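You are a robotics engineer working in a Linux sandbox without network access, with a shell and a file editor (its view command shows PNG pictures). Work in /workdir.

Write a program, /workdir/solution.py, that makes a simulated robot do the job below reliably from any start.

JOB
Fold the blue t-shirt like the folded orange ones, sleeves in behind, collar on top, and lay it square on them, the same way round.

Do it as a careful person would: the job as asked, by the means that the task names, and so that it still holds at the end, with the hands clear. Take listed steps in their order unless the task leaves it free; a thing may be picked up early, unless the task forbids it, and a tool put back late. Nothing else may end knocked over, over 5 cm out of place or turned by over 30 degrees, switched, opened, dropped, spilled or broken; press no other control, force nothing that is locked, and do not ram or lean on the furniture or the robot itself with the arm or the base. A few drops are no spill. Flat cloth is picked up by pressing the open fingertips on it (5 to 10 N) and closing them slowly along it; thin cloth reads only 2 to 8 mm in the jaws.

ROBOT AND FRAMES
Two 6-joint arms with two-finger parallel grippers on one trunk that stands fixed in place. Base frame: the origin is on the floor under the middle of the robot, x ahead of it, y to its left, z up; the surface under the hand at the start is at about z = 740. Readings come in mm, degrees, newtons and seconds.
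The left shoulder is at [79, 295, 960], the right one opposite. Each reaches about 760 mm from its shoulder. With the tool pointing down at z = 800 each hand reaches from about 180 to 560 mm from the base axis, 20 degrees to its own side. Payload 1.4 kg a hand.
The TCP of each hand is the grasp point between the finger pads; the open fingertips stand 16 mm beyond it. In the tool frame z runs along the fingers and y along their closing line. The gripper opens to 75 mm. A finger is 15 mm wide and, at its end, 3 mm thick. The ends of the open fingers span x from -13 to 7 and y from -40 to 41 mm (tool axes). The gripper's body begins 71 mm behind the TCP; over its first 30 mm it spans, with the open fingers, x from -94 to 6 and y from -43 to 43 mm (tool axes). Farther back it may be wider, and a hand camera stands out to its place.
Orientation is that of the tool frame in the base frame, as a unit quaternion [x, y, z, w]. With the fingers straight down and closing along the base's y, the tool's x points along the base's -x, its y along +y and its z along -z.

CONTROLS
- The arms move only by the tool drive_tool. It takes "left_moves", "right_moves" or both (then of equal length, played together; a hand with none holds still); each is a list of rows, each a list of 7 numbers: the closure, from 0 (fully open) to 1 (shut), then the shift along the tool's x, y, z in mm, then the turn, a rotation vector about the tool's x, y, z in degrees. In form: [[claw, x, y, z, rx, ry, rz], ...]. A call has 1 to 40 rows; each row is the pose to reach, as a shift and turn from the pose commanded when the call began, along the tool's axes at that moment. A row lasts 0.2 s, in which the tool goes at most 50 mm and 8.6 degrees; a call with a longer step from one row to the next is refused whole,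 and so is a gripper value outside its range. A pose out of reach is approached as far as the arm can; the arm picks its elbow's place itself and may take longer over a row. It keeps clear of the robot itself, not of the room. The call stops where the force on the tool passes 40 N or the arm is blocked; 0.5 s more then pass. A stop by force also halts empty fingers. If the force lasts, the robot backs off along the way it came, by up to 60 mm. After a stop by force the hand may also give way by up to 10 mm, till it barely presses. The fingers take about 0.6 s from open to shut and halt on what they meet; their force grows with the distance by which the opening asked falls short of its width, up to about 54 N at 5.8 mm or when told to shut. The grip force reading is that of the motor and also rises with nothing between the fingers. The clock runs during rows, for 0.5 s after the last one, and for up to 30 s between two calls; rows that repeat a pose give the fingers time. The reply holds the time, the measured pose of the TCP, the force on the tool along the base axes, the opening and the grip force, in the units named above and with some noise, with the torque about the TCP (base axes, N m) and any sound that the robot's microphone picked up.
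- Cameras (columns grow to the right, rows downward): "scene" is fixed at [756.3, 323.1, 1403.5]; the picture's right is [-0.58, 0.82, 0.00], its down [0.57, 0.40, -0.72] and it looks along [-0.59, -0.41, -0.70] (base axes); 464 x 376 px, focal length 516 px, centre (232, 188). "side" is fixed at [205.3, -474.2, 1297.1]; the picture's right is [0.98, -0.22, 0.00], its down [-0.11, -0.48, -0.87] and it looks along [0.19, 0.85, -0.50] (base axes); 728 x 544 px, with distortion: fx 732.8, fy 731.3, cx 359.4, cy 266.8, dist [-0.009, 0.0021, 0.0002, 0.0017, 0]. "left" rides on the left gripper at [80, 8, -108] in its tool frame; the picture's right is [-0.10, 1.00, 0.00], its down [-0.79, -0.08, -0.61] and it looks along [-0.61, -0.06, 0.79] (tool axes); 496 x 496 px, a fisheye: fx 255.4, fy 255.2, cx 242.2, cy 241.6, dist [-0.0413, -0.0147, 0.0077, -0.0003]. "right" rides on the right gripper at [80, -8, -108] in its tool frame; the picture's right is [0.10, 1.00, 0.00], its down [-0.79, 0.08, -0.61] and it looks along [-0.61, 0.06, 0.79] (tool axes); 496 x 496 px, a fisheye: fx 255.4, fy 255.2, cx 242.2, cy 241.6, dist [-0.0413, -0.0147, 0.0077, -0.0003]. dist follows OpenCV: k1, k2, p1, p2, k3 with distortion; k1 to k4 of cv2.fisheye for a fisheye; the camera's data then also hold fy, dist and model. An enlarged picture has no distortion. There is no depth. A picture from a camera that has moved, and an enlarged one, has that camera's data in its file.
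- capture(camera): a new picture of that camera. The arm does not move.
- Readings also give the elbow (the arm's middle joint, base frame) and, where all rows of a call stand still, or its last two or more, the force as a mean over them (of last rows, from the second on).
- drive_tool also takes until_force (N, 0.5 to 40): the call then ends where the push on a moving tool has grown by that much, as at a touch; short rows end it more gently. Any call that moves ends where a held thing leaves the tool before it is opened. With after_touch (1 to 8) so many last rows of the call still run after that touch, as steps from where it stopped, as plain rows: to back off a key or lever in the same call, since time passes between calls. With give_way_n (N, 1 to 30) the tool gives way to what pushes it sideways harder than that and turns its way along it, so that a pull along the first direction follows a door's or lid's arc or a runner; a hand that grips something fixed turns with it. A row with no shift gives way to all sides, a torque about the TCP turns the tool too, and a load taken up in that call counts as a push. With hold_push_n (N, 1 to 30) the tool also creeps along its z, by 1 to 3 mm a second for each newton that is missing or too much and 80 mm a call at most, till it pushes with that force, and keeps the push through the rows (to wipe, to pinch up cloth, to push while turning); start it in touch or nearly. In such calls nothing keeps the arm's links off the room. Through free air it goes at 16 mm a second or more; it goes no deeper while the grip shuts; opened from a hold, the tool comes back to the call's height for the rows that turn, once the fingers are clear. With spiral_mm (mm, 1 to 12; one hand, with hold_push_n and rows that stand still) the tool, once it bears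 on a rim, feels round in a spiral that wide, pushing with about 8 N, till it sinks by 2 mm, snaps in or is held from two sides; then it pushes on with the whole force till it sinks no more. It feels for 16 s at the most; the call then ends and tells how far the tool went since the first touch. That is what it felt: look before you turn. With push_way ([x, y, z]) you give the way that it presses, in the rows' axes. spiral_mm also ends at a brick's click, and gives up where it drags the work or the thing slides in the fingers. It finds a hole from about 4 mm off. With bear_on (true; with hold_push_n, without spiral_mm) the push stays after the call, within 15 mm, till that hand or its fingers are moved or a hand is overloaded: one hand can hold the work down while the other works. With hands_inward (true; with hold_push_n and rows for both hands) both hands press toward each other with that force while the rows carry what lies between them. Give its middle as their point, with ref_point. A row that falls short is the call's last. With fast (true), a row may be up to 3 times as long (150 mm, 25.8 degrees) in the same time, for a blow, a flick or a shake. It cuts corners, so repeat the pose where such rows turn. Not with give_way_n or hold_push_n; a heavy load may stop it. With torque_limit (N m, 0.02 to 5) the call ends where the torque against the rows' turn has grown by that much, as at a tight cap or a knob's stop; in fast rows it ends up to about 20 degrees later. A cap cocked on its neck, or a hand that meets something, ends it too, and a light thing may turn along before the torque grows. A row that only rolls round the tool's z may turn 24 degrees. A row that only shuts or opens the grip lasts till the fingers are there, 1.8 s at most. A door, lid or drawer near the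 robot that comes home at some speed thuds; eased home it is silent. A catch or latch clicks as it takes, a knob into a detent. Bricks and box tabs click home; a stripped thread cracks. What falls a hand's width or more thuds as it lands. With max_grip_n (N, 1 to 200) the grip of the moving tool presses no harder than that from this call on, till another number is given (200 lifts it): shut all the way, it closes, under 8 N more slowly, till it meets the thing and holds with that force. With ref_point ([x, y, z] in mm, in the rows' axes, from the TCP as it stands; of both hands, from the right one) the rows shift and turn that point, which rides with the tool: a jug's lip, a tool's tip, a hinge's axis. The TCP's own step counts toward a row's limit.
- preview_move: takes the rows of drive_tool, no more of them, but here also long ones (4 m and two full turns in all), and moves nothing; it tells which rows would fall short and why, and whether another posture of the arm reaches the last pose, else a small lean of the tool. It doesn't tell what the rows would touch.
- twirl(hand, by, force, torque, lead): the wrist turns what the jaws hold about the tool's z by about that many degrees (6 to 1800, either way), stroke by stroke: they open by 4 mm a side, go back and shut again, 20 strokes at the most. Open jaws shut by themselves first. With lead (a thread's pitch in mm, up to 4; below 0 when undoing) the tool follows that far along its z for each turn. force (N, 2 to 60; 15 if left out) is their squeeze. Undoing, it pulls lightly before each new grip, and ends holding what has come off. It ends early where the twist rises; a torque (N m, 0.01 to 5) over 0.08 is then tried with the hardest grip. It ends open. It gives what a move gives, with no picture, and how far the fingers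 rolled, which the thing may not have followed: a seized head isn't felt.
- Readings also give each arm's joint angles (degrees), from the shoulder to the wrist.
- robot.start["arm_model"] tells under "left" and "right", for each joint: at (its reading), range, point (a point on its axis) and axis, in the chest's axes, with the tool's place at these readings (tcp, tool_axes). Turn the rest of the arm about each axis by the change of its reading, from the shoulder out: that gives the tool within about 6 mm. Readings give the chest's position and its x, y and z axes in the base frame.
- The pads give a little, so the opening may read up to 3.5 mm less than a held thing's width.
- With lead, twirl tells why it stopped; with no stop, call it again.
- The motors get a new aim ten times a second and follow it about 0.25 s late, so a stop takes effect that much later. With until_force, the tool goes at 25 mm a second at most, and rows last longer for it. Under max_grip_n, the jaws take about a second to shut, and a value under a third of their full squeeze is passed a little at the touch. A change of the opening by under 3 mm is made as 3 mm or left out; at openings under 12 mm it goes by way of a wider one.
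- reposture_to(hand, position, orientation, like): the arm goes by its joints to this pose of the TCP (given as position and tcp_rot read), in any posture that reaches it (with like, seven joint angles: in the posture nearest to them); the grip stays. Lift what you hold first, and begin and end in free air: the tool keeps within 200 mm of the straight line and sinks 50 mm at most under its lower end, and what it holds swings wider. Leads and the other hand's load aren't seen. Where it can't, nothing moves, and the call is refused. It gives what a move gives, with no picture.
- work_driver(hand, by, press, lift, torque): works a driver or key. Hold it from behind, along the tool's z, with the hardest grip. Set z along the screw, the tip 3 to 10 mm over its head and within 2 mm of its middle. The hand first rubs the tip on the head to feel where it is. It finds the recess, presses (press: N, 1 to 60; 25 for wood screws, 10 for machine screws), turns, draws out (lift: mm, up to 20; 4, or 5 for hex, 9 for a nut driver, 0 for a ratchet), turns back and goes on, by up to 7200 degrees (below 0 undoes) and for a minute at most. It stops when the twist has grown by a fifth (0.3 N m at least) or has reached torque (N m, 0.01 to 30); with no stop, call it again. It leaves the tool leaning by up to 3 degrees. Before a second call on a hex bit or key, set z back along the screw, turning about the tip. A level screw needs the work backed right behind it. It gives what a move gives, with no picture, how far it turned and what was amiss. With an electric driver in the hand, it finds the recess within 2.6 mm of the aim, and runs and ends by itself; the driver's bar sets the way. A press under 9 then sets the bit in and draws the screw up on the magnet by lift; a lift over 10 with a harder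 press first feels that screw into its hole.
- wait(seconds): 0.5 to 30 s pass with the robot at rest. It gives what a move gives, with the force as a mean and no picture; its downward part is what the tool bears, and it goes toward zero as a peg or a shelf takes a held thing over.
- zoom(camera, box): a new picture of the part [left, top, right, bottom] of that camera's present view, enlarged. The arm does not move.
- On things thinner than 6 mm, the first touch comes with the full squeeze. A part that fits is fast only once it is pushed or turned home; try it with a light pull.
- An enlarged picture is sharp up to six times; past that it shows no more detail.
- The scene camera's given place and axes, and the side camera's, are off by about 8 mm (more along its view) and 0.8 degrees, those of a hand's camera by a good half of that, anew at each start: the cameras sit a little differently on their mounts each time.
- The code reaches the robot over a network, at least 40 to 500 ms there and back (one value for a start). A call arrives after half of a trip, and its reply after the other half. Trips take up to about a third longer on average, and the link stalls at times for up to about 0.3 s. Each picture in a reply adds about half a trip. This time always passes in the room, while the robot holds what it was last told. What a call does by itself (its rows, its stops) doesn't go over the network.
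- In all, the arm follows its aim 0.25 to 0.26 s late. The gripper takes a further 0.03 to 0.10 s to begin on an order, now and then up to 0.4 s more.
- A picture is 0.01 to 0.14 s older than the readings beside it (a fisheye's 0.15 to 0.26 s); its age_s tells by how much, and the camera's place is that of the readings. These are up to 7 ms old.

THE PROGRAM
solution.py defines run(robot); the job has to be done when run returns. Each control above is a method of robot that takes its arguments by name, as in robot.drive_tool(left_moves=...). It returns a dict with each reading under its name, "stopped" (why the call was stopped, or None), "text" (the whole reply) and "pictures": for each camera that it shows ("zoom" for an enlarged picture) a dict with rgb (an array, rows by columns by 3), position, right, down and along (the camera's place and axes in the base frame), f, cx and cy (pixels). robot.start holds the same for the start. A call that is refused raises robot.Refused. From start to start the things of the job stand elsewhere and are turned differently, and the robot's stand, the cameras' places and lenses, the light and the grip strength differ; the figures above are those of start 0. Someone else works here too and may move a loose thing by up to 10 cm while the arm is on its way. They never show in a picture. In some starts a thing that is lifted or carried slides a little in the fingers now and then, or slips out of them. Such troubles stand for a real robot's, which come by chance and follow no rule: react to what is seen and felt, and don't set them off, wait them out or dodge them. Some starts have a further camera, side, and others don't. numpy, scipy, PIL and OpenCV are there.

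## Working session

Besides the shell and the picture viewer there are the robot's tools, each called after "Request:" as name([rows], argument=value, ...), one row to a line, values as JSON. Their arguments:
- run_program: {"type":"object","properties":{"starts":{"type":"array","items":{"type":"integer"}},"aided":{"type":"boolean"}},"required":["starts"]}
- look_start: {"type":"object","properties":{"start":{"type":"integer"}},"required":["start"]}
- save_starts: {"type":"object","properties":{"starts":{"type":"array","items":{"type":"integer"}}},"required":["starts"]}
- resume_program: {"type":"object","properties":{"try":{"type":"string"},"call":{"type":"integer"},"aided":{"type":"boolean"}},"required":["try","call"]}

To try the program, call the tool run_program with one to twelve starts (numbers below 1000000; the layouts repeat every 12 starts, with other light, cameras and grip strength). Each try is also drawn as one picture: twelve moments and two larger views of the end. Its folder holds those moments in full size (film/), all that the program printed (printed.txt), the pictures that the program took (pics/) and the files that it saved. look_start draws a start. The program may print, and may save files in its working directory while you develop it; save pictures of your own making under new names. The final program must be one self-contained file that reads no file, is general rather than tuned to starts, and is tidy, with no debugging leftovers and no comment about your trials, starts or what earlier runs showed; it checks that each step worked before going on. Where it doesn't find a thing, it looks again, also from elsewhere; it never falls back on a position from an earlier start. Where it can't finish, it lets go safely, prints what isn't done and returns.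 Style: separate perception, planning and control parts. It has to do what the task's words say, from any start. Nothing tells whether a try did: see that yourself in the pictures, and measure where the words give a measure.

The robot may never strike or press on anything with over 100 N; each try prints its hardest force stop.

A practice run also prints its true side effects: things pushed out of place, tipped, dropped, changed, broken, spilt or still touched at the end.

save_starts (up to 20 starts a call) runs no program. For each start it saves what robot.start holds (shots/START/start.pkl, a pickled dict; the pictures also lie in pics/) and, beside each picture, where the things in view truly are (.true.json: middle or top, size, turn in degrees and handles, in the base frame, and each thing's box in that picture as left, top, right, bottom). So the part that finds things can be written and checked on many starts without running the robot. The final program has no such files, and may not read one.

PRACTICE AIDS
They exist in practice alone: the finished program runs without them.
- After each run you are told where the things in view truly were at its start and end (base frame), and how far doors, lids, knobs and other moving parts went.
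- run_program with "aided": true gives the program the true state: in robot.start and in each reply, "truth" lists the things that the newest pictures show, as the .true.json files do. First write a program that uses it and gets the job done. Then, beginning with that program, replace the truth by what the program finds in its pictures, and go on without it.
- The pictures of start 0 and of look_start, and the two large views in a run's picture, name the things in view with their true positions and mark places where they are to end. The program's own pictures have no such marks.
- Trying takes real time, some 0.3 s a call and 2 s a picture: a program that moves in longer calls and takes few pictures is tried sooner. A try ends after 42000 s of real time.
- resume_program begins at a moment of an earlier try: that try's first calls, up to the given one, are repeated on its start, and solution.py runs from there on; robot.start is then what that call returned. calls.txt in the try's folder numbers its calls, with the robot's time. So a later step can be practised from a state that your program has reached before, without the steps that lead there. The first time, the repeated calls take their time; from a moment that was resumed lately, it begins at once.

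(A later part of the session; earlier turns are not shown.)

```bash
cd /workdir; cat src/f_pile.py src/g_control.py
```

```text
# ======================================================================================
# Planning: pushing the pile to where both hands reach over it, and back
# ======================================================================================

FINGER_FACE = 7.0  # from the fingertips' middle to their flat side
FRICTION_RADII = np.array([75.0, 115.0])  # between which the pile's friction on the table acts
BLIND_STROKE, STEERED_STROKE = 120.0, 280.0  # how far a hand may move the pile before the next look
SHELF = Rectangle((SHELF_LOW + SHELF_HIGH)[:2] / 2, 0.0, *(SHELF_HIGH - SHELF_LOW)[:2])


def cheapest(costs, extra, limit=200):
    """The index at which the costs, with an `extra` cost that is dear to reckon, are least, and that total."""
    best = (int(np.argmin(costs)), np.inf)
    for index in np.argsort(costs)[:limit]:
        if costs[index] >= best[1]:
            break
        best = min(best, (index, costs[index] + extra(index)), key=lambda found: found[1])
    return best


def overhang(table, points, margin=10.0):
    return (np.maximum(table.outside(points) + margin, 0) / 50) ** 2


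def crowding(boxes, other, margin=25.0):
    corners = other.corners().reshape(4, *[1] * np.ndim(boxes.angle), 2)
    gap = np.minimum(other.outside(boxes.corners()).min(0), boxes.outside(corners).min(0))
    return (np.maximum(margin - np.minimum(gap, other.outside(boxes.centre)), 0) / 16) ** 2


def misplacement(boxes, home):
    """One where the boxes are as far from home as they may be left."""
    return np.hypot(norm(boxes.centre - home.centre) / 28, wrap(boxes.angle - home.angle) / 17)


def leading_with(box, turn):
    """The box as it is moved: its length runs toward the edge that lies `turn` (quarter turns, in degrees) from its top."""
    sides = (box.width, box.length) if turn % 180 else (box.length, box.width)
    return Rectangle(box.centre, box.angle + turn, *sides)


def shoved(box, drift, bend, run):
    """Where a box gets to on an arc that sets off `drift` beside its length and curves by `bend` radians a mm."""
    turn = np.degrees(bend * run)
    chord = run * np.sinc(turn / 360)
    return replace(box, centre=box.centre + chord[..., None] * heading(box.angle + drift + turn / 2), angle=box.angle + turn)


@dataclass(frozen=True)
class Pusher:
    """A way to push the pile by its side: with both fingers, which steer, or with a leaning tip, which reaches farther."""
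    hand: str
    width: float
    tilt: float
    lean: float
    cost: float = field(compare=False)

    lag, run_up = SHOVE_LAG, RUN_UP
    skid = 0.55  # by this share the fingers go farther sideways than the pile

    @property
    def steers(self):
        return not self.lean

    @property
    def stroke(self):
        return STEERED_STROKE if self.steers else BLIND_STROKE

    def seat(self, box):
        """How far ahead of the moving box's middle the fingertips are."""
        return -box.length / 2 - FINGER_FACE

    def poses(self, places, ways):
        yaws = natural_yaw(self.hand, places, ways + 180)
        off = outward(self.hand, places) - yaws
        if self.lean:
            yaws = yaws + np.sign(off) * np.clip(abs(off) - 105, 0, 35)
        return np.stack(np.broadcast_arrays(*np.moveaxis(at_height(places, 0.0), -1, 0), yaws, self.tilt,
                                            self.lean * np.sign(off)), -1)

    course = poses


@dataclass(frozen=True)
class Dragger:
    """A way to drag the bare pile by pressing on its top, which reaches farthest. Fingers that slope by 45 degrees
    no longer touch with their pads, and slide."""
    hand: str
    tilt: float
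    ahead: float
    cost: float = field(compare=False)

    width, lag, run_up, skid, steers = OPENING, DRAG_LAG, 0.0, 0.0, False

    @property
    def stroke(self):
        """Not so far that sliding fingers would drop off the pile."""
        return min(BLIND_STROKE, 90.0 - self.ahead)

    def seat(self, box):
        return self.ahead

    def poses(self, places, ways):
        return sloping(self.hand, at_height(places, PILE_HEIGHT), outward(self.hand, places) + 0 * ways, self.tilt, 0)

    def course(self, places, ways):
        """The poses of one stroke. The pile turns with the hand, which points outward where the arm is most stretched."""
        poses, far = self.poses(places, ways), norm(places - shoulder(self.hand)[:2]).argmax()
        poses[:, YAW] += np.clip(poses[far, YAW] + ways - ways[far] - poses[:, YAW], -20, 20)
        return poses


PUSHERS = [Pusher(hand, *kind) for hand in HANDS for kind in
           ((OPENING, -14, 0, 0.0), (OPENING, -8, 0, 0.4), (0, -12, 10, 1.0), (0, -12, 22, 1.5), (0, -12, 33, 3.0))]
DRAGGERS = [Dragger(hand, tilt, ahead, cost + abs(ahead + 10) / 100) for hand in HANDS
            for tilt, cost in ((15, 4.5), (30, 4.6), (37, 4.8), (41, 5.8)) for ahead in (-50, -10, 20, 50)]


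@functools.lru_cache(None)
def pushing_reach(calibration, pusher):
    return Reach(Space(calibration), pusher.hand, lambda places, ways: [pusher.poses(places, ways)])


@dataclass
class Shove:
    """A push that moves the pile toward its edge at `turn`, acting `offset` left of its middle."""
    pile: Rectangle
    turn: float
    pusher: Pusher
    offset: float
    drift: float
    bend: float
    run: float

    def _after(self, run):
        return shoved(leading_with(self.pile, self.turn), self.drift, self.bend, run)

    @property
    def stroke(self):
        return self.run / np.ceil(self.run / self.pusher.stroke)

    @property
    def goal(self):
        return leading_with(self._after(self.run), -self.turn)

    @property
    def end(self):
        return leading_with(self._after(self.stroke), -self.turn)

    @property
    def poses(self):
        runs = np.linspace(0, self.stroke + self.pusher.lag, int(self.stroke / 40) + 2)
        boxes, skids = self._after(runs), self.pusher.skid * np.sin(np.radians(self.drift)) * (runs - runs.mean())
        return self.pusher.course(boxes.point(self.pusher.seat(boxes), self.offset + skids[:, None]), boxes.angle)


class PileMover:
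    """Finds a short series of pushes that leaves the pile well placed."""

    DRIFT, BEND, RUN = np.meshgrid(np.arange(-18.0, 19, 6), np.linspace(-1 / 180, 1 / 180, 15), np.arange(0.0, 620, 15))

    def __init__(self, calibration, pushers, depth, drift_cost=1.0):
        self.calibration, self.pushers, self.depth, self.drift_cost = calibration, pushers, depth, drift_cost

    def _efforts(self, pile, turn, garment):
        """Where each arc takes the pile and what it costs, and a function that gives the shove along one of them."""
        boxes = shoved(leading_with(pile, turn), self.DRIFT, self.BEND, self.RUN)
        first, acts = boxes.pick(np.s_[:, :, :1]), -np.multiply.outer(FRICTION_RADII ** 2, self.BEND[..., :1])
        ways, costs = [], []
        for pusher in self.pushers:
            reach, seat = pushing_reach(self.calibration, pusher), pusher.seat(boxes)
            for shift in (-22, 0, 22) if pusher.steers else (0,):
                offset = acts.mean(0) + shift + seat * np.sin(np.radians(self.DRIFT[..., :1]))
                landing = first.point(seat - pusher.run_up, offset[..., None])
                room = reach.cost(landing, first.angle) + (100 * (garment.outside(landing) < 45) if garment else 0)
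                room += 100 * (abs(offset) > boxes.width / 2 - 25 - pusher.width / 2) + 100 * (self.calibration.table.outside(landing) > -8)
                if room.min() < 1.5:
                    room = np.maximum.accumulate(np.maximum(reach.cost(boxes.point(seat, offset[..., None]), boxes.angle), room), -1)
                steering = (((acts - acts.mean(0) - shift) / 30) ** 4).max(0) if pusher.steers else 0.3 * self.RUN / BLIND_STROKE
                ways.append((pusher, offset))
                costs.append(np.where(room < 1.5, room + pusher.cost + steering, np.inf) + self.RUN / 300)
        costs = np.array(costs)
        trouble = (20 * overhang(self.calibration.table, boxes.corners(), 0).sum(0) + crowding(boxes, SHELF, 12)
                   + (crowding(boxes, garment) if garment else 0))
        efforts = (costs.min(0) + np.maximum.accumulate(trouble, -1) - trouble[..., :1] + np.where(self.RUN, 0.7, np.inf)
                   + self.drift_cost * (self.DRIFT / 20) ** 2 * (1 + (self.RUN / 200) ** 2) + (self.BEND * 200) ** 2)

        def shove(index):
            arc = np.unravel_index(index, self.RUN.shape)
            pusher, offset = ways[costs[(slice(None), *arc)].argmin()]
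            return Shove(pile, turn, pusher, offset[arc[:2]][0], self.DRIFT[arc], self.BEND[arc], self.RUN[arc])

        ends = leading_with(boxes, -turn)
        return replace(ends, centre=ends.centre.reshape(-1, 2), angle=ends.angle.ravel()), efforts.ravel(), shove

    def plan(self, pile, goal_cost, garment=None, extra=lambda end: 0.0):
        """The least cost of pushes and of where they leave the pile, with an `extra` cost of that place; and the pushes."""
        series = [(goal_cost(pile).item(), 0.0, pile, [])]
        front = series[:]
        for _ in range(self.depth):
            front = sorted((longer for old in front for longer in self._extended(*old[1:], goal_cost, garment, 200 // len(front))),
                           key=lambda found: found[0])
            series, front = series + front, front[:1] + front[1::len(front) // 24 + 1]
        index, cost = cheapest(np.array([found[0] for found in series]), lambda i: extra(series[i][2]), 100)
        return cost, series[index][3]

    def _extended(self, spent, pile, shoves, goal_cost, garment, count):
        """The best ways to go on with one more push on each side, no two of which end alike."""
        for turn in (90, -90, 0, 180):
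            ends, efforts, shove = self._efforts(pile, turn, garment)
            arcs = np.nonzero(efforts < 12)[0]
            totals = spent + efforts[arcs] + goal_cost(ends.pick(arcs))
            order = np.argsort(totals)
            cells = np.round(np.c_[ends.centre[arcs] / 25, ends.angle[arcs] / 8])[order]
            for k in order[np.sort(np.unique(cells, axis=0, return_index=True)[1])[:count]]:
                yield totals[k], spent + efforts[arcs[k]], ends.pick(arcs[k]), shoves + [shove(arcs[k])]

    def homing(self, pile, home, garment=None):
        """It aims a little short of home, as the pile is easier pushed away than fetched."""
        home = replace(home, centre=home.centre - 10 * unit(home.centre))
        return self.plan(pile, lambda piles: 2.5 * misplacement(piles, home) ** 2, garment)


# ======================================================================================
# Control: the arms and their cameras
# ======================================================================================

MAX_ROWS, MAX_CALL_TURN, PLAIN_SHIFT, PLAIN_TURN = 40, 160.0, 49.5, 8.5
THICKEST = 30.0  # jaws that stand wider than this hold no cloth


class Stopped(Failure):
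    """A move did not run to its end."""


class Arms:
    """Plays rows of true poses on the robot, and takes pictures with the hands' cameras."""

    def __init__(self, robot, calibration):
        self.robot, self.calibration = robot, calibration
        self.space = Space(calibration)
        self.reply = robot.start
        self.aims = [self._read_frame(hand) for hand in HANDS]
        self.take_bearings()

    def _read_frame(self, hand):
        return (np.array(self.reply[hand + "_position"], float),
                Rotation.from_quat(self.reply[hand + "_tcp_rot"]).as_matrix())

    def _read_joints(self, hand):
        return np.delete(np.array(self.reply[hand + "_joint angles"], float), 2)

    def pose(self, hand):
        return self.calibration.true_pose(hand, self._read_joints(hand))

    def opening(self, hand):
        return self.reply[hand + "_grip_width"]

    def holds_cloth(self, hand):
        return 1.2 < self.opening(hand) < THICKEST

    def take_bearings(self):
        """Go on from where the hands truly are."""
        widths = np.array([min(self.opening(hand), OPENING) for hand in HANDS])
        self.row = Row(np.array([self.pose(hand) for hand in HANDS]), widths * (widths > THICKEST), np.zeros((2, 3)))

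    def picture(self, hand, box=None):
        if box is None:
            data = self.robot.capture(camera=hand)["pictures"][hand]
        else:
            data = self.robot.zoom(camera=hand, box=box)["pictures"]["zoom"]
        return self.calibration.locate(Picture(hand, data, self._read_joints(hand)))

    @contextlib.contextmanager
    def route(self, rise=0.0):
        """A route from where the hands are, to be filled with legs; it is played, higher by `rise`, as the block ends."""
        route = Route(self.space, self.row)
        yield route
        self.play([replace(row, poses=lifted(row.poses, rise)) for row in route.rows()])

    def open_jaws(self):
        self.reply = self.robot.drive_tool(left_moves=[[0.0] * 7] * 3, right_moves=[[0.0] * 7] * 3)
        self.take_bearings()

    def _aims(self, row):
        """The TCP frames to command so that the soft arms truly stand and push as the row says."""
        aims = []
        for hand, pose, push in zip(HANDS, row.poses, row.pushes):
            joints = joints_for(hand, pose)
            tip, axes = tool_frame(hand, self.calibration.readings_for(hand, joints) + yielding(hand, joints, push))
            aims.append((tip - FINGERTIP * axes[:, 2], axes))
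        return aims

    def play(self, rows):
        while rows:
            moves, aims, fast = ([], []), self.aims, False
            for row in rows[:MAX_ROWS]:
                ahead = self._aims(row)
                turns = [turn_between(old[1], new[1]) for old, new in zip(self.aims, ahead)]
                if norm(np.array(turns)).max() > MAX_CALL_TURN:
                    break
                for i, (place, axes) in enumerate(ahead):
                    origin, frame = self.aims[i]
                    fast |= norm(place - aims[i][0]) > PLAIN_SHIFT or norm(turn_between(aims[i][1], axes)) > PLAIN_TURN
                    moves[i].append(np.r_[1 - row.widths[i] / OPENING, frame.T @ (place - origin), turns[i]].tolist())
                aims = ahead
            self._drive(moves, bool(fast), aims, rows[len(moves[0]) - 1])
            rows = rows[len(moves[0]):]

    def _drive(self, moves, fast, aims, last):
        preview = self.robot.preview_move(left_moves=moves[0], right_moves=moves[1])["text"]
        if "fall short" in preview:
            raise Unreachable(preview)
        self.reply = self.robot.drive_tool(left_moves=moves[0], right_moves=moves[1], fast=fast)
        self.aims, self.row = aims, last
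        if self.reply["stopped"] or "out of reach" in self.reply["text"]:
            self.aims = [self._read_frame(hand) for hand in HANDS]
            self.take_bearings()
            raise Stopped(self.reply["stopped"] or "a hand fell short")
```

```bash
cd /workdir; sed -n 1,330p src/f_steps.py
```

```text
# ======================================================================================
# Planning: where to take hold of the shirt, and where to lay it
# ======================================================================================

# Distances of the two long folds from the shirt's middle. They are made narrow, as they spread while the shirt hangs.
HEM_FOLD, TOP_FOLD = 101.0, 95.0
FOLD_CREEP = np.array([6.0, 1.0])  # as a rule, a fold that is laid down comes to lie so far inside its pinches
SEAM, SLEEVE = 153.0, 200.0  # distances of other lines by which the shirt hangs straight
WING_HANG = 240.0  # how far it then hangs below its middle
HEM_HANG, CORNER_HANG = 455.0, 530.0  # how far it hangs from both corners of its hem, and from one
INSET = 20.0  # of a pinch from the cloth's edge
SIDE_INSET = 34.0  # of the pinches across the strip: they have to take the sides that are folded in
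ACROSS_GAP = 120.0  # what that leaves between the hands
STACKING_COST = 1.5  # at most, for the pile to count as within reach of both hands
RETURN_COST = 4.0  # at most, for its way home to count as open
CROWDING_COST = 3.0  # at most, for it to count as out of the way
TOWING_COST = 10.0  # of a strip that has to be drawn to where both hands reach its middle
BRINK_COST = 5.0  # of letting go of a corner beyond the table's edge
TURNABOUT_COST = 3.0  # of a shirt that has to be hung by its hem to get its collar to the other side


@dataclass
class Hold:
    """Two spots by which to hang the shirt, one for each hand."""
    kind: str
    cost: float = 0.0
    spots: np.ndarray = None
    closings: tuple = None
    upright: float = 0.0  # how surely the first spot is on the hem and the second above it; negative the other way round
    hang: float = 440.0
    body: np.ndarray = None  # in a lengthwise hold, the way from the held line to the shirt's middle
    collar: str = None  # the hand at that end, if laying the shirt down makes the first long fold
    bunched: bool = False  # the shirt may hang as a lump, which lands under the hands and could slide off the table

    @property
    def lengthwise(self):
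        return self.kind in ("seam", "fold")

    @property
    def width(self):
        return NARROW if self.lengthwise else WIDE

    @property
    def stroke(self):
        return 0.0 if self.kind == "hem" or self.bunched else STROKE

    @property
    def leeway(self):
        """By how much the lay's travel may fall short, and one end of the shirt press deeper on the shelf than the other."""
        return {"fold": (20.0, np.inf), "hem": (25.0, 18.0)}.get(self.kind, (55.0, 40.0))

    @property
    def yaw_limit(self):
        """How far the hands may turn from the way their arms point, so as to follow the shirt."""
        return 105 if self.lengthwise else np.interp(norm(self.spots[0] - self.spots[1]), [150, 250], [25, 50])

    def trail(self, face_up):
        """Whether the shirt is to trail ahead of the hands (1) or toward the robot (-1), from where they have more room."""
        if self.lengthwise:
            return np.sign(self.body @ heading(Span.between(*self.spots).angle)) * (1 if face_up else -1)
        return -1 if self.kind == "hem" else 1

    @property
    def upper_hand(self):
        return "right" if self.upright > 0 else "left"

    def swapped(self):
        return replace(self, spots=self.spots[::-1], closings=self.closings[::-1], upright=-self.upright)


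def along_line(kind, cost, ends, out, body):
    """The hold at the ends of a line from the hem to the top edge, which lies `out` from the shirt's middle."""
    way = unit(ends[1] - ends[0])
    return Hold(kind, cost, ends + np.outer([INSET, -INSET], way), (bearing(way) + 90,) * 2, 1.0, WING_HANG + out, body)


def lengthwise_holds(lie, creep):
    """Along a fold line or a side seam: hung from these, the rest of the shirt falls straight. A shirt that has to
    be turned over is held near its seam, since what is outside the hands falls over its front."""
    fold = (HEM_FOLD + creep[0], TOP_FOLD + creep[1])
    lines = [("seam", side, hem, top) for side in (1, -1) for hem in (fold[0], SEAM, max(lie.hem_corner(side) - INSET, 60))
             for top in (fold[1], SEAM, SLEEVE)]
    for kind, side, hem, top in lines + [("fold", side, *fold) for side in (1, -1) if lie.survey.face_up]:
        ends, misses = lie.line(side * hem, side * top)
        if norm(ends[1] - ends[0]) > 280:
            cost = 0.0 if kind == "fold" else 1.8 if top < SEAM else 1.5 * lie.survey.face_up + 0.7 * (top == SLEEVE)
            cost += abs(top - hem) / 120 + (np.maximum(misses - 8, 0) / [12 if kind == "fold" else 45, 18]).sum()
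            cost += 4.5 * (1 - lie.wing(side)) + max(650 - lie.trust, 0) / 150
            yield along_line(kind, cost, ends, (hem + 3 * top) / 4, -side * lie.spread.across)


def flank_holds(survey, laid):
    """A shirt that was laid down by its hem lies narrow, with its side seams running on from where it was held. Its
    shoulders may be too near to be pinched at their very edge."""
    doubt = np.interp(survey.area, [105e3, 125e3], [1.5, 0.0])
    for (end, other), inward, short in itertools.product((laid.ends, laid.ends[::-1]), (0.0, 25.0), (0.0, 20.0, 45.0, 70.0)):
        way = unit(400 * laid.trail + inward * unit(other - end))
        ends = end + (survey.shape.stretch(end, way) - [0, short])[:, None] * way
        if norm(ends[1] - ends[0]) > 280:
            cost = 1.5 + doubt + inward / 50 + short / 50 + max(370 - norm(ends[1] - ends[0]), 0) / 40
            yield along_line("seam", cost, ends, SEAM, unit(other - end))


def corner_hold(kind, cost, corners, upright=0.0):
    return Hold(kind, cost, np.array([corner.tip + 26 * corner.inward for corner in corners]),
                tuple(bearing(corner.inward) + 90 for corner in corners), upright)


def hem_holds(survey, laid):
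    """By both corners of the hem: from there all of the shirt falls open. A corner that was held may only look like one."""
    for corners in itertools.permutations(survey.corners(), 2):
        doubt = hem_doubt(survey, *corners)
        if laid:
            doubt += (1.5 if laid.kind == "outline" else 0.5) * sum(laid.depth(corner.tip) < 90 for corner in corners)
        if doubt < 8:
            yield replace(corner_hold("hem", 2.6 + doubt / 3 + max(doubt - 4, 0) / 3, corners), hang=HEM_HANG)


def corner_worths(corners, laid):
    """How likely each corner of the outline is one of the shirt's own: it is sharp and thin, or it hung lowest."""
    worths = np.clip((np.array([corner.sharpness for corner in corners]) - 50) / 90, 0, 1)
    if laid:
        tips = np.array([corner.tip for corner in corners])
        for end, thickness in zip(laid.ends, laid.thicknesses):
            worths += (norm(tips - end) < 80) * np.interp(thickness, [4.0, 6.0], [0.2, -0.3])
        worths = np.maximum(worths, 1.3 * (laid.depth(tips) / max(laid.depth(tips).max(), 120)) ** 4)
    return worths


def corner_roles(lie, laid, tips):
    """How surely each tip is a corner of the hem, how surely a sleeve, and on which side of the shirt it is. Hung by
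    its diagonal between hands wide apart, the shirt has one sleeve lowest, and far from the other."""
    depths = laid.depth(tips) if laid and laid.kind == "outline" and laid.gap > 415 else 0 * tips[:, 0]
    if depths.max() > 150 and lie.spread.score < 560:
        sides = (tips - np.mean(laid.ends, 0)) @ left_of(laid.trail)
        sleeves = (depths == depths.max()) | (laid.times_held(tips) > 0) & (sides * sides[depths.argmax()] < 0)
        return 0 * depths, 1.0 * sleeves, sides
    own = lie.spread.own(tips)
    hems, sleeves = (lie.known * np.clip(1.4 - norm(np.c_[abs(own[:, 0]), own[:, 1]] - point) / reach, 0, 1)
                     for point, reach in ((HEM_CORNER, 80), (SLEEVE_TIP, 130)))
    return hems, sleeves, own[:, 0]


def outline_holds(lie, laid):
    """By two corners of the outline with little cloth beyond their line; best are a corner of the hem and the tip of
    the sleeve above it, or both sleeves."""
    corners, cloth = lie.survey.corners(), lie.survey.grid.points[lie.survey.mask][::9]
    tips, worths = np.array([corner.tip for corner in corners]), corner_worths(corners, laid)
    hems, sleeves, sides = corner_roles(lie, laid, tips)
    by_sleeves = np.interp(lie.survey.area, [112e3, 124e3], [-0.5, 0.8])
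    for i, j in itertools.combinations(np.argsort(sleeves - hems), 2):
        apart, one_side = norm(tips[i] - tips[j]), sides[i] * sides[j] > 0
        beyond = 0.5 - abs(np.mean((cloth - tips[i]) @ left_of(tips[j] - tips[i]) > 0) - 0.5)
        cost = (np.interp(apart, [130, 230, 330, 400, 600], [9.5, 8.0, 7.0, 7.0, 7.4]) - worths[i] - worths[j]
                + (-1.2 if one_side else 1.2) * hems[i] * sleeves[j]
                + np.interp(sleeves[i] * sleeves[j], [0, 1], [3 * beyond, by_sleeves]))
        if apart > 130:
            yield corner_hold("outline", cost, (corners[i], corners[j]), one_side * hems[i] * sleeves[j])


def possible_holds(lie, laid, creep):
    """All holds. Those along the edge that was held last cost more, as it has not been shaken out, and so do those
    at a spot that has been held time after time."""
    holds = [*outline_holds(lie, laid), *hem_holds(lie.survey, laid)]
    by_hem = laid and laid.kind == "hem" and (lie.spread.score < 440 or heading(lie.spread.angle) @ laid.trail > 0.6)
    if by_hem and lie.survey.area > 105e3:
        holds += flank_holds(lie.survey, laid)
    elif lie.known:
        holds += lengthwise_holds(lie, creep)
    if not laid:
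        return holds
    return [replace(hold, cost=hold.cost + 1.8 * (laid.depth(hold.spots).max() < 90)
                    + 0.3 * np.square(np.maximum(laid.times_held(hold.spots) - 1, 0)).sum()) for hold in holds]


def second_fold(lie, tolerance):
    """How far out the first long fold has come to lie, and the spots and the way to the body for the second one.
    Nothing of that where the shirt does not lie well, and no second fold if the first is too far off."""
    if not (lie.known and lie.survey.face_up):
        return np.zeros(2), None
    side, heights = max((1, -1), key=lie.wing), np.linspace(40, 400, 10)
    edge = np.array([lie.survey.shape.stretch(lie.spread.on_table((0, v)), -side * lie.spread.across)[1] for v in heights])
    weights = np.where(lie.survey.borne(lie.spread.on_table(np.c_[-side * edge, heights])), 1.0, 0.1)
    line = np.polyfit(heights, edge, 1, w=weights)
    off = np.polyval(line, [0, top_edge(TOP_FOLD)]) - [HEM_FOLD, TOP_FOLD]
    ends, misses = lie.line(*side * ([HEM_FOLD, TOP_FOLD] - off))
    flaws = [max(weights * abs(edge - np.polyval(line, heights))) / 14, lie.panel_flaw(-side * 75, side * 115) / 18,
             misses.max() / 22, (1 - lie.wing(side)) / 0.35, (PRINT_AREA - lie.survey.print_area) / 1800]
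    print('flaws', np.round(flaws, 2), *np.round(off))  # DEV
    if max(flaws) > tolerance:
        return np.zeros(2), None
    spots = ends + np.outer([INSET, -INSET], unit(ends[1] - ends[0]))
    return off, (spots, -side * lie.spread.across) if max(abs(off) / [26, 17]) < tolerance else None


def cross_section(survey, box, along):
    """The span from edge to edge of the garment, `along` from its box's middle."""
    right, left = np.median([survey.shape.stretch(box.point(along + step, 0), left_of(box.along)) for step in (0, 15, 30)], 0)
    return Span(box.point(along, (right + left) / 2), box.angle, left - right)


def across_pinch(space, span, scoop=False):
    """The cost and the poses of pinching there, the hands facing each other and a little ahead. To scoop up a fold,
    they slide onto it."""
    spots, sides = [span.place(hand) for hand in HANDS], np.array([1.0, -1.0])
    if space.calibration.table.outside(spots).max() > -20:
        return np.inf, None
    if scoop:
        return space.together(spots, span.angle + 15 * sides, 10, span.angle - 75 * sides, GRIP * heading(span.angle), (20, 20))
    return space.together(spots, span.angle + 5 * sides, 15, tilts=(20, 20))


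def across_pinches(space, span, scoop=False):
    """The poses that pinch there, and then those that pinch a little off, with more room between the arms."""
    for ahead, wider in ((0, 0), (0, 8), (7, 15), (0 if scoop else -10, 15), (14, 15), (14, 25)):
        _, poses = across_pinch(space, span.moved(ahead, wider), scoop)
        if poses:
            yield poses


@functools.lru_cache(None)
def across_cost(calibration, x, y, up):
    return across_pinch(Space(calibration), Span(np.array([x, y]), up, ACROSS_GAP - 8))[0]


def halving_toes(held):
    """Hung by its middle, the strip flares toward the collar. A skew pinch narrows one half and widens the other."""
    return np.interp(held.skews, [-10, 0, 20], [32, 24, 18])


def stacking_toes(held, chest):
    """Hung by its fold, the shirt flares beyond the width that it had at its chest; here a skew pinch narrows both halves."""
    return np.clip(np.interp(chest, [190, 240], [27, 43]) - held.skews, 0, 30)


def overreach(spans, ahead):
    """The cost of holding cloth aloft so far ahead of the spans: a stretched arm cannot turn its fingers inward."""
    return sum(np.maximum(norm(spans.place(hand, ahead) - shoulder(hand)[:2]) - 660, 0) / 55 for hand in HANDS) ** 2


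def brushing(spans, twist):
    """The cost of the shirt hanging against the shelf at these spans; if it does so at one end only, that end folds under."""
    cloth = replace(spans, gap=max(spans.gap + 40, 400))
    left, right, middle = (np.maximum(10 - SHELF.outside(place), 0) for place in (*map(cloth.place, HANDS), spans.middle))
    return (middle / 60) ** 2 + ((left - right) / twist) ** 2


def swept(spans, trail, hang):
    """The part of the table that the cloth and the fingers pass over in a lay."""
    return Rectangle(spans.moved(trail * (hang / 2 - 35)).middle, spans.angle, hang + 70, max(spans.gap, 0.85 * hang) + 50)


def trailed(way, pull, distance, box):
    """Which way a garment's edge leads once it has been drawn so far in the direction `pull`."""
    arm = box.length / 2 - GRIP / 2
    pivot = arm + (box.length ** 2 + box.width ** 2) / (13 * arm)
    return pull + 2 * np.degrees(np.arctan(np.tan(np.radians(wrap(way - pull)) / 2) * np.exp(-distance / pivot)))


@dataclass
class Lay:
    """Where the hands end when they lay the cloth, and how far ahead of that they begin."""
    span: Span
    travel: float
    cost: float


@dataclass
class Tow:
    """One hand's pinch on an edge, and the stops through which it draws it."""
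    hand: str
    pose: np.ndarray
    stops: list


class Planner:
    """Chooses poses and places so that each step is in reach and leaves the next one in reach."""

    def __init__(self, space, pile_home=None, balked=()):
        self.space, self.table, self.pile_home = space, space.calibration.table, pile_home
        self.one_push, self.two_pushes, self.one_drag = (
            PileMover(space.calibration, [replace(pusher, cost=pusher.cost + balked.count(pusher)) for pusher in pushers], depth)
            for pushers, depth in ((PUSHERS, 1), (PUSHERS, 2), (DRAGGERS, 1)))
        self.reach = functools.partial(holding_reach, bare_space(space.calibration))
        self.reach_past_pile = functools.partial(holding_reach, Space(space.calibration, space.pile))

    def home(self):
        """A good place to lay the shirt, however it is held."""
        return self.lay(Hold("outline"), 400.0, 1)

    def fold_costs(self):
        """With the collar at either hand, the costs of making the first long fold trailing ahead and toward the robot."""
        return {hand: [self.lay(Hold("fold", hang=WING_HANG + TOP_FOLD, collar=hand), 425.0, trail).cost for trail in (1, -1)]
                for hand in HANDS}

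    def collar_hand(self):
        """The side on which the collar has to lie for the folds; as a rule that toward the robot's middle."""
        return min(HANDS, key=lambda hand: np.mean(self.fold_costs[hand]) + SIDE[hand] * self.home.span.middle[1] / 300)

    def handicap(self, hold):
        """The cost of a hold that leaves the collar on the other side."""
        return (hold.upper_hand != self.collar_hand) * abs(hold.upright) * TURNABOUT_COST * (3 if hold.kind == "fold" else 1)

    @staticmethod
    def _spans(gap, turns, step):
        angle, x, y = (a.ravel() for a in np.meshgrid(turns, np.arange(80.0, 720, step), np.arange(-640.0, 641, step)))
        return Span(np.c_[x, y], angle, gap)

    def _lay_costs(self, hold, spans, trail, yaws):
        """For each span, the cost and the travel of laying there; `yaws` gives a hand's choice of yaws at a place."""
        def cost(height, ahead):
            return sum(self.reach(hand, height).cost(place, *yaws(hand, place))
                       for hand in HANDS for place in [spans.place(hand, trail * ahead)])

        hang, (shortfall, twist) = hold.hang, hold.leeway
        travels = hang + np.array([25.0, 0, -25, -55, -90, -130])
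        starts = np.array([cost(50 * round(hang / 50 + 0.4), travel) + ((hang + 25 - travel) / shortfall) ** 2
                           + brushing(spans.moved(trail * travel), twist) for travel in travels])
        cloth = Rectangle(spans.moved(trail * 0.37 * hang).middle, spans.angle, 0.84 * hang, spans.gap + 30)
        costs = cost(12, 0) + cost(12, -20 - hold.stroke) + starts.min(0) + overhang(self.table, cloth.corners()).sum(0)
        if self.space.pile:
            costs += crowding(swept(spans, trail, hang), self.space.pile)
        return costs, trail * travels[starts.argmin(0)]

    def _pinch_costs(self, spans, *closings):
```

```bash
cd /workdir; sed -n 331,640p src/f_steps.py
```

```text
        return sum(self.reach_past_pile(hand, 0).cost(place, *(closing + turn for closing in closings for turn in (90, -90)))
                   + 4 * overhang(self.table, place, 25) for hand in HANDS for place in [spans.place(hand)])

    def _sequels(self, hold, spans, trail):
        """Where the hands may pinch next after a lay at these spans, with the play that they have there and a cost."""
        if hold.kind == "hem":
            across = spans.angle + 90 * SIDE[self.collar_hand]
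            return [(Span(spans.place(hand, 5 - gap / 2), across, gap), 30, (410 - gap) / 35) for hand in HANDS for gap in (410, 385, 360)]
        if hold.kind == "seam" and self.handicap(hold):
            hem = spans.moved(wider=10).place(OTHER[hold.upper_hand], 140 * trail)
            return [(Span(hem, spans.angle + turn, 290), 60, 0.0) for turn in (90, -90)]
        if hold.lengthwise:
            beyond = hold.hang - SLEEVE_TIP[0] + TOP_FOLD - (15 if hold.collar else 0)
            return [(spans.moved(trail * beyond, 425 - spans.gap), 0, 0.0)]
        return [(spans.moved(trail * 300, 320 - spans.gap), 60, 0.0)]

    def lay(self, hold, gap, trail):
        """Where to lay the held shirt so that the hold which is likely to follow is in reach."""
        spans = self._spans(gap, np.arange(-60.0, 61, 5), 20)
        costs, travels = self._lay_costs(hold, spans, trail, lambda hand, place: (
            (spans.angle + 90, spans.angle - 90) if hold.lengthwise else [outward(hand, place)]))
        sequels = self._sequels(hold, spans, trail)
        reaches = np.array([extra + self._pinch_costs(after, *(after.angle + np.c_[-play:play + 1:30])) for after, play, extra in sequels])
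        costs += (0.3 if hold.kind == "outline" else 1.0) * reaches.min(0)
        if not hold.collar:
            brink = [-100, -55] if hold.bunched else [-35, 10]
            costs += sum(np.interp(self.table.outside(spans.place(hand)), brink, [0, BRINK_COST * (1 + hold.bunched)])
                         for hand in HANDS)

        def closeness(i):
            """What it costs besides that the arms come close to each other in the next pinch."""
            if hold.collar:
                middle = spans.pick(i).moved(trail * (HEM_FOLD - GRIP)).middle
                return min(self.halving_cost(middle, spans.angle[i] + 90 * SIDE[hold.collar]), TOWING_COST)
            if len(sequels) == 1:
                return 0.0
            return min(cheapest(reaches[:, i] - reaches[:, i].min(), lambda k: self._pinch_cost(sequels[k][0].pick(i), sequels[k][1]) / 3, 3)[1], 4.0)

        index, cost = cheapest(costs, closeness, 1500 if hold.collar else 100)
        return Lay(spans.pick(index), travels[index], cost)

    def _pinch_cost(self, span, play):
        """The cost of both hands pinching at this span, with some room for the cloth lying a little elsewhere."""
        return np.mean([min(self.space.together([span.place(hand, off) for hand in HANDS], [span.angle] * 2, play)[0], 12)
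                        for off in (-18, 18)])

    def spreading(self, lie, holds, start):
        """The best of these holds that is in reach, the poses that pinch it, and its lay."""
        holds = [either for hold in holds for either in (hold, hold.swapped())]
        costs = [hold.cost + self.handicap(hold) for hold in holds]
        plan = functools.lru_cache(None)(lambda i: self._hanging(holds[i], lie.survey.face_up, start))
        index, cost = cheapest(costs, lambda i: plan(i)[0] / 5, 400) if holds else (0, np.inf)
        return plan(index)[1] if cost < np.inf else None

    def _hanging(self, hold, face_up, start):
        """The effort of taking this hold and of laying the shirt down from it, and the plan for that."""
        span, play = Span.between(*hold.spots), {"fold": 20, "seam": 40}.get(hold.kind, 60)
        if abs(wrap(span.angle)) > 125 or not self.space.together(hold.spots, hold.closings, play)[1]:
            return np.inf, None
        hold = replace(hold, collar=hold.upper_hand if hold.kind == "fold" else None)
        lay = self.lay(hold, max(span.gap + 15, 290 if hold.kind == "hem" else 400), hold.trail(face_up))
        turn = wrap(lay.span.angle - span.angle)
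        wishes = [outward(hand, lay.span.place(hand, min(lay.travel / 2, 0))) for hand in HANDS]
        if hold.lengthwise:
            wishes = [wish + wrap(lay.span.angle + 90 - wish, 180) for wish in wishes]
        effort, poses = self.space.together(hold.spots, hold.closings, play, np.array(wishes) - turn)
        if not poses:
            return np.inf, None
        if hold.collar:
            effort += 3 * np.clip(lay.cost - min(self.fold_costs[self.collar_hand]) - 1, 0, 4)
        elif hold.lengthwise and face_up and not self.handicap(hold):
            effort += min((hold.hang + 25 - abs(lay.travel)) / 40, 2.2) ** 2
        yaws = [limited_yaw(hand, lay.span.place(hand), poses[hand][YAW] + turn, 130) - lay.span.angle for hand in HANDS]
        for wrung, low_limit in enumerate((105, 40) if hold.kind == "seam" else (105,)):
            lay.span = replace(lay.span, yaws=yaws, limit=hold.yaw_limit, low_limit=low_limit)
            route = Route(self.space, start)
            add_pinch(route, poses, hold.width)
            add_hanging(route, lay, hold.hang + 70)
            add_spreading(route, lay, hold)
            if route.possible():
                return effort + abs(turn) / 90 + 2 * wrung, (hold, poses, lay)
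        return np.inf, None

    def widened(self, lay, hold, gap, start):
        """The lay anew for a shirt that has been pulled out to `gap`; a slacker one if the arms have no room for that."""
        for slack, (share, low_limit) in itertools.product((0, 20, 50), ((1, 105), (1, 40), (0.5, 40))):
            found = self.lay(hold, gap - slack, np.sign(lay.travel))
            found.span = replace(found.span, yaws=lay.span.yaws, limit=share * hold.yaw_limit, low_limit=low_limit)
            route = Route(self.space, start)
            add_spreading(route, found, hold)
            if route.possible():
                break
        return found

    def fetching(self, corners, laid):
        """The hand that best takes the shirt by one of these corners, and its pose there."""
        options = [(cost / 4 - worth + self.lowerings[hand].cost / 8, hand, pose)
                   for corner, worth in zip(corners, corner_worths(corners, laid)) for hand in HANDS
                   for stance in [self.space.stance(hand, corner.tip + 30 * corner.inward, bearing(corner.inward) + 90, 60)]
                   for cost, pose in zip(stance.costs[:1], stance.poses)]
        if not options:
            raise Unreachable("the shirt is out of reach")
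        return min(options, key=lambda option: option[0])[1:]

    def lowerings(self):
        """For each hand, where it best lays the shirt alone, from the other hand's end of a span to its own."""
        spans, lays = self._spans(CORNER_HANG, np.arange(-75.0, 76, 5), 20), {}
        cloth, closings = Rectangle(spans.middle, spans.angle, 260.0, CORNER_HANG), spans.angle + np.c_[-60:61:30]
        room = (self._pinch_costs(spans, *closings) + crowding(cloth, self.space.pile) + crowding(cloth, SHELF)
                + overhang(self.table, cloth.corners()).sum(0) + norm(spans.middle - self.home.span.moved(150).middle) / 150)
        for hand in HANDS:
            far, near = spans.place(OTHER[hand]), spans.place(hand)
            shorter = replace(spans, middle=spans.moved(wider=-380).place(hand), gap=380.0)
            costs = (room + self._pinch_costs(shorter, *closings) + 4 * self.reach(hand, 550).cost(far, outward(hand, far))
                     + np.maximum(260 - norm(far - parked(OTHER[hand])[:2]), 0) / 30
                     + (np.maximum(abs(norm(near - shoulder(hand)[:2]) - 430) - 110, 0) / 70) ** 2)
            lays[hand] = Lay(spans.pick(costs.argmin()), 0.0, costs.min())
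        return lays

    def tucking(self, spots, body):
        """The poses that pinch the second long fold, and which way of their span the body lies."""
        ways = [self.space.together(spots[order] + GRIP * body, [bearing(body)] * 2, 20, slide=GRIP * body)
                for order in ([0, 1], [1, 0]) if abs(wrap(Span.between(*spots[order]).angle)) < 110]
        _, poses = min(ways, key=lambda way: way[0])
        if not poses:
            raise Unreachable("the second long fold is out of reach")
        return poses, np.sign(body @ heading(Span.held_by(poses).angle))

    def halving_cost(self, middle, up):
        """The cost of pinching across a strip at `middle`, with some room for it lying a little elsewhere."""
        def cost(place):
            return across_cost(self.space.calibration, *15 * np.round(place / 15), 5 * round(wrap(up) / 5))

        if cost(middle) == np.inf:
            return np.inf
        return np.mean([min(cost(middle + 15 * heading(up + turn)), 10) for turn in (0, 90, 180, 270)])

    def halving(self, span, width, start):
        """The poses that pinch across the strip at this span, and its lay; nothing if that is out of reach."""
        for poses in across_pinches(self.space, span):
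            lay = self.packet_lay(Span.held_by(poses), width)
            route = Route(self.space, start)
            add_pinch(route, poses, WIDE)
            add_halving(route, lay)
            if route.possible():
                return poses, lay
        return None

    def packet_lay(self, held, width):
        """Where to lay the shirt that hangs by its middle, so that both hands can take it to the pile from there."""
        spans = self._spans(held.gap + TAUT, np.arange(-100.0, 101, 5), 20)
        spans = replace(spans, yaws=held.yaws, tilts=held.tilts, toes=halving_toes(held))
        yaws = dict(zip(HANDS, held.yaws))
        costs, travels = self._lay_costs(Hold("middle", hang=HALF_HANG), spans, 1, lambda hand, place: [
            natural_yaw(hand, place, spans.angle + yaws[hand], spans.limit)])
        for hand in HANDS:
            off = wrap(spans.angle + yaws[hand] - outward(hand, spans.place(hand)))
            costs += (np.maximum(abs(off) - spans.limit, 0) / 25) ** 2 + 14 * overhang(self.table, spans.place(hand, -NARROW), 28)
        costs += overreach(spans, travels)
        packets = Rectangle(spans.moved(HALF_HANG - FOLDED_LENGTH / 2).middle, spans.angle, FOLDED_LENGTH, width)
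        costs += 5 * overhang(self.table, packets.corners(), 0).sum(0)
        near = np.nonzero(costs < costs.min() + 8)[0]
        folds = spans.pick(near)
        crowded = Space(self.space.calibration, replace(self.berth, length=self.berth.length + 40, width=self.berth.width + 40))
        costs = (costs[near] + np.minimum(self._inward_cost(folds, 0, 10, -GRIP - 15), 8)
                 + (wrap(folds.angle - self.berth.angle) / 60) ** 2 + crowding(packets.pick(near), self.berth, 50))

        def tightness(index):
            span = folds.pick(index)
            poses = np.array(list(span.poses(self.space, 15).values()))
            pickups = [across_pinch(crowded, span.moved(*off), scoop=True)[0] for off in ((-12, -TAUT), (-32, 15))]
            return max(8 - self.space.margins(poses).min(), 0) ** 2 / 16 + np.minimum(pickups, 12).mean()

        index, cost = cheapest(costs, tightness, 400)
        return Lay(folds.pick(index), travels[near[index]], cost)

    def _hitch_cost(self, hand, hitch, way):
        return np.maximum(*(self.reach(hand, 0).cost(hitch + out * heading(way), way + 90, way - 90) for out in (0, GRIP)))

    def _inward_cost(self, spans, height, *aheads):
        """The cost of both hands standing at the spans, and ahead of them, with their fingers sloping toward each other."""
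        return sum(np.max([self.reach(hand, height).cost(spans.place(hand, ahead), spans.angle - 90 * SIDE[hand],
                                                   spans.angle - 70 * SIDE[hand]) for ahead in aheads], 0) for hand in HANDS)

    def stacking_cost(self, piles):
        """The cost of laying the folded shirt on a pile that stands there."""
        spans = Span(piles.point(FOLDED_LENGTH / 2 - HALF_HANG, 0), piles.angle, ACROSS_GAP + TAUT)
        return np.sqrt(overreach(spans, HALF_HANG)) + np.minimum(
            self._inward_cost(spans, PILE_HEIGHT + 15, 0, -NARROW)
            + self._inward_cost(spans, PILE_HEIGHT + HALF_HANG + 25, HALF_HANG + 5), 5)

    def _return_cost(self, pile, movers):
        """Nothing if one of these movers brings the pile home with ease, even from a little farther off."""
        pile, cost = replace(pile, centre=pile.centre + 12 * unit(pile.centre - self.pile_home.centre)), np.inf
        for mover in movers:
            cost = cost if cost < 8 else min(cost, mover.homing(pile, self.pile_home)[0])
        return 0.6 * max(cost - 4, 0)

    def _shoves(self, goal_cost, garment, way_back):
        """The pushes that leave the bare pile well placed, and where one of the movers `way_back` can bring it home from."""
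        plans = [mover.plan(self.space.pile, goal_cost, garment, lambda end: self._return_cost(end, way_back))
                 for mover in (self.two_pushes, self.one_drag)]
        return min(plans, key=lambda plan: plan[0])[1]

    def clearing(self, garment):
        """The pushes that take the pile from where the shirt is best spread, if it is much in the way."""
        free = Planner(Space(self.space.calibration)).home
        if self.home.cost < free.cost + CROWDING_COST:
            return []
        return self._shoves(lambda piles: 4 * np.sqrt(crowding(piles, swept(free.span, 1, free.travel + 90), 10)), garment,
                            (self.one_drag, self.one_push))

    def berthing(self, garment):
        """The pushes to where both hands reach over the pile, even if it ends a little off."""
        def cost(piles):
            return 2 * sum(self.stacking_cost(replace(piles, centre=piles.point(8, 8 * side), angle=piles.angle + 5 * side))
                           for side in (1, -1))

        pile, way_back = self.space.pile, (self.one_push, self.two_pushes)
        if self.stacking_cost(pile) < STACKING_COST and self._return_cost(pile, way_back) < RETURN_COST:
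            return []
        return self._shoves(cost, garment, way_back)

    def squaring(self, slip, garment):
        """A push against the side on which the pile's upper shirt stands out by `slip`, in the pile's axes, if one is
        in reach. That shirt slides back before the lower one is touched."""
        pile = self.space.pile
        slip = np.where(abs(slip) == abs(slip).max(), slip, 0)

        def cost(piles):
            return 9 * norm(piles.centre - pile.point(*-1.3 * slip)) / norm(slip) + (wrap(piles.angle - pile.angle) / 2) ** 2

        return self.one_push.plan(pile, cost, garment)[1]

    def homing(self, garment):
        """The pushes that bring the pile home. With no garment beside it, the shirt lies on it, and it is not dragged."""
        movers = [PileMover(self.space.calibration, self.two_pushes.pushers, 2, drift_cost=2.4)] + [self.one_drag] * bool(garment)
        return min((mover.homing(self.space.pile, self.pile_home, garment) for mover in movers), key=lambda plan: plan[0])[1]

    def berth(self):
        """Where the pile will stand once both hands reach over it; the far end of their reach is left for the shirt."""
        pile, spans = self.space.pile, self._spans(0.0, np.arange(-60.0, 61, 15), 20)
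        packets = Rectangle(spans.middle, spans.angle, pile.length + 40, pile.width + 40)
        costs = (self.stacking_cost(packets) + 2 * overhang(self.table, packets.corners(), -15).sum(0) + crowding(packets, pile)
                 - norm(packets.centre - pile.centre) / 300)
        shoves = self.berthing(packets.pick(costs.argmin()))
        return shoves[-1].goal if shoves else self.space.pile

    def stacking(self, fold):
        """The poses that pinch the folded shirt at this fold."""
        poses = next(across_pinches(self.space, fold, scoop=True), None)
        if not poses:
            raise Unreachable("the folded shirt is out of reach")
        return poses

    def pile_lay(self, packet, held):
        """The lay that brings the shirt, pinched at this span, square onto the pile; and how far it hangs."""
        pile, along = self.space.pile, packet.local(held.middle)[0]
        span = replace(held, middle=pile.point(along + 5, 0), angle=pile.angle, floor=PILE_HEIGHT)
        hang = packet.length / 2 - along
        return Lay(span.moved(wider=TAUT), hang + 5, 0.0), hang

    def halvable(self, spots, body):
        """Whether both hands will reach the middle of the strip that this second long fold leaves, at worst after a tow."""
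        strip = Rectangle(spots.mean(0) + TOP_FOLD * body, bearing(spots[1] - spots[0]), STRIP_LENGTH, 2 * TOP_FOLD)
        with contextlib.suppress(Unreachable):
            return self.halving_cost(strip.centre, strip.angle) < np.inf or bool(self.haul(strip))
        return False

    def haul(self, strip):
        """The straight tow along the table, by its collar or its hem, that leaves the strip best for halving."""
        options = []
        for turn in (0, 180):
            box = leading_with(strip, turn)
            arm = box.length / 2 - GRIP - max(self.table.outside(box.point(box.length / 2 + GRIP, 0)) + 12, 0)
            hitch = box.point(arm, 0)
            off, distance = (a.ravel() for a in np.meshgrid(np.arange(-90.0, 91, 7.5), np.arange(30.0, 451, 30)))
            costs = distance / 300 + (off / 60) ** 2 + ((box.length / 2 - GRIP - arm) / 30) ** 2
            for share in (0.5, 1.0):
                end = hitch + share * distance[:, None] * heading(box.angle + off)
                way = trailed(box.angle, box.angle + off, share * distance, box)
                moved = Rectangle(end - arm * heading(way), way, box.length, box.width)
                costs += crowding(moved, self.space.pile) / 2 + 2 * overhang(self.table, moved.corners(), 0).sum(0)
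            costs += np.maximum(35 - self.space.pile.outside(end + 70 * heading(way)), 0) / 6
            for hand in HANDS:
                reach = (self._hitch_cost(hand, hitch[None], box.angle)
                         + self.reach(hand, 12).cost(end + 55 * heading(way), *(way + np.array([[60], [90], [120], [-60], [-90], [-120]]))))
                index, cost = cheapest(costs + reach, lambda i: self.halving_cost(moved.centre[i], way[i] - turn), len(costs))
                options.append((cost, hand, hitch, box.angle, off[index], distance[index], box))
        cost, hand, hitch, way, off, distance, box = min(options, key=lambda option: option[0])
        if cost == np.inf:
            raise Unreachable("the shirt cannot be drawn to where both hands reach it")
        return self._tow(hand, [(hitch + run * heading(way + off), 16.0, trailed(way, way + off, run, box))
                                for run in (distance + GRIP / 2) * np.array([0, 0.1, 0.4, 0.7, 1])])

    def _tow(self, hand, stops):
        (hitch, _, way), (end, _, last_way) = stops[0], stops[-1]
        wish = outward(hand, (hitch + end) / 2) - wrap(last_way - way) / 2
        stance = self.space.stance(hand, hitch, way, 20, wish + wrap(way + 90 - wish, 180), -GRIP * heading(way))
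        if not len(stance.costs):
            raise Unreachable("the edge of the shirt is out of reach")
        return Tow(hand, stance.poses[0], stops)
```

```bash
cd /workdir; cat src/c_tshirt.py | sed -n 110,190p
```

```text
class Lie:
    """How the shirt lies: the flat shirt that fits it best, and where the cloth falls short of that."""

    def __init__(self, survey, laid):
        self.survey, self.spread = survey, fit_spread(survey, laid)
        self.trust = self.spread.score + np.interp(survey.area, [50e3, 110e3, 135e3], [-150, 0, 250])
        self.known = self.trust > 385

    def miss(self, own):
        """How far these points of the flat shirt lie outside the cloth."""
        points = self.spread.on_table(own)
        return self.survey.shape.outside(points) * self.survey.borne(points)

    def line(self, hem, top):
        """Where the line from u = `hem` on the hem to u = `top` on the top edge truly ends, and how far off. An end
        at the table's edge is taken a little farther in."""
        ends = self.spread.on_table([(hem, 0.0), (top, top_edge(top))])
        way = unit(ends[1] - ends[0])
        found = ends[0] + self.survey.shape.stretch(ends[0], way)[:, None] * way
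        inset = np.clip(self.survey.table.outside(found) + 12, 0, 14)
        return found + np.outer(inset * [1, -1], way), norm(found - ends)

    def hem_corner(self, side):
        """How far from the middle the cloth has its lowest corner on this side."""
        own = self.spread.own(self.survey.outline) * [side, 1]
        return own[np.argmax(own @ [1, -1.2]), 0]

    def wing(self, side):
        """The share of the sleeve and flank on this side that lies spread out."""
        wing = SHIRT_GRID.points[filled(SHIRT_GRID, SHIRT) & (side * SHIRT_GRID.points[..., 0] > 115)]
        return np.mean(self.miss(wing[::7]) < 5)

    def panel_flaw(self, low, high):
        """By how much the hem or the top edge is out of place between u = `low` and u = `high`."""
        u = np.linspace(low, high, 25)
        return max(np.percentile(abs(self.miss(np.c_[u, v])), 90) for v in (0 * u, top_edge(u)))


def hem_doubt(survey, first, second):
    """How unlike the hem the outline is from one corner to the next: that is smooth and straight, of a known length,
    square at both ends and far from the print."""
    outline, length = np.roll(survey.outline, -first.index, 0), norm(second.tip - first.tip)
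    count, way = (second.index - first.index) % len(outline), unit(second.tip - first.tip)
    if not 230 < length < 400 or count * OUTLINE_STEP > 1.35 * length:
        return np.inf
    bulge, steps = (outline[4:count - 3] - first.tip) @ left_of(way), np.arange(count - 7)
    flanks = outline[[-25, (count + 25) % len(outline)]] - [first.tip, second.tip]
    misses = [(length - 322) / (28 if length > 322 else 65), np.std(bulge - np.polyval(np.polyfit(steps, bulge, 2), steps)) / 3,
              max(bulge.max(), -bulge.min() - 8) / 22, *wrap(bearing(flanks) - bearing(way) - 90) / 23,
              max(80 - first.sharpness, 80 - second.sharpness, 0) / 35]
    if survey.face_up:
        misses.append(((survey.print_centre - first.tip) @ left_of(way) - 290) / 100)
    return np.square(misses).sum()


def strip_flaw(survey, strip):
    """How far the shirt with both sides folded in is from being straight and even; one is as much as will do."""
    middles, across = [strip.point(share * strip.length, 0) for share in (-0.42, 0.0, 0.4)], left_of(strip.along)
    sides = np.array([middle + survey.shape.stretch(middle, across)[:, None] * across for middle in middles])
    misses = abs(norm(sides[:, 1] - sides[:, 0]) - [197, 182, 187]) * survey.borne(sides).all(1)
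    return max(abs(strip.length - STRIP_LENGTH) / 38, *misses / [28, 17, 26],
               strip.outside(survey.outline).max() / 27, abs(strip.local(survey.print_centre)[1]) / 25)


def packet_flaw(survey, packet, pile, mended=0.0):
    """Likewise for the folded shirt: its size against the pile's, what juts out or is missing, its print's place, creases."""
    size = np.ptp(survey.bounds(packet), axis=0)
    return max(*(abs(size - [pile.length, pile.width]) - [0, mended]) / 24, (packet.outside(survey.outline).max() - mended) / 15,
               (1 - survey.area / size.prod()) / 0.165, *abs(packet.local(survey.print_centre) - [-52, 0]) / 25,
               survey.crease_area(packet.point(packet.length / 2, 0)) / 400)


def stack_flaw(survey, pile):
    """Likewise for how the folded shirt's edges lie to those of the pile."""
    return abs(survey.bounds(pile) - pile.bounds).max() / 22
```

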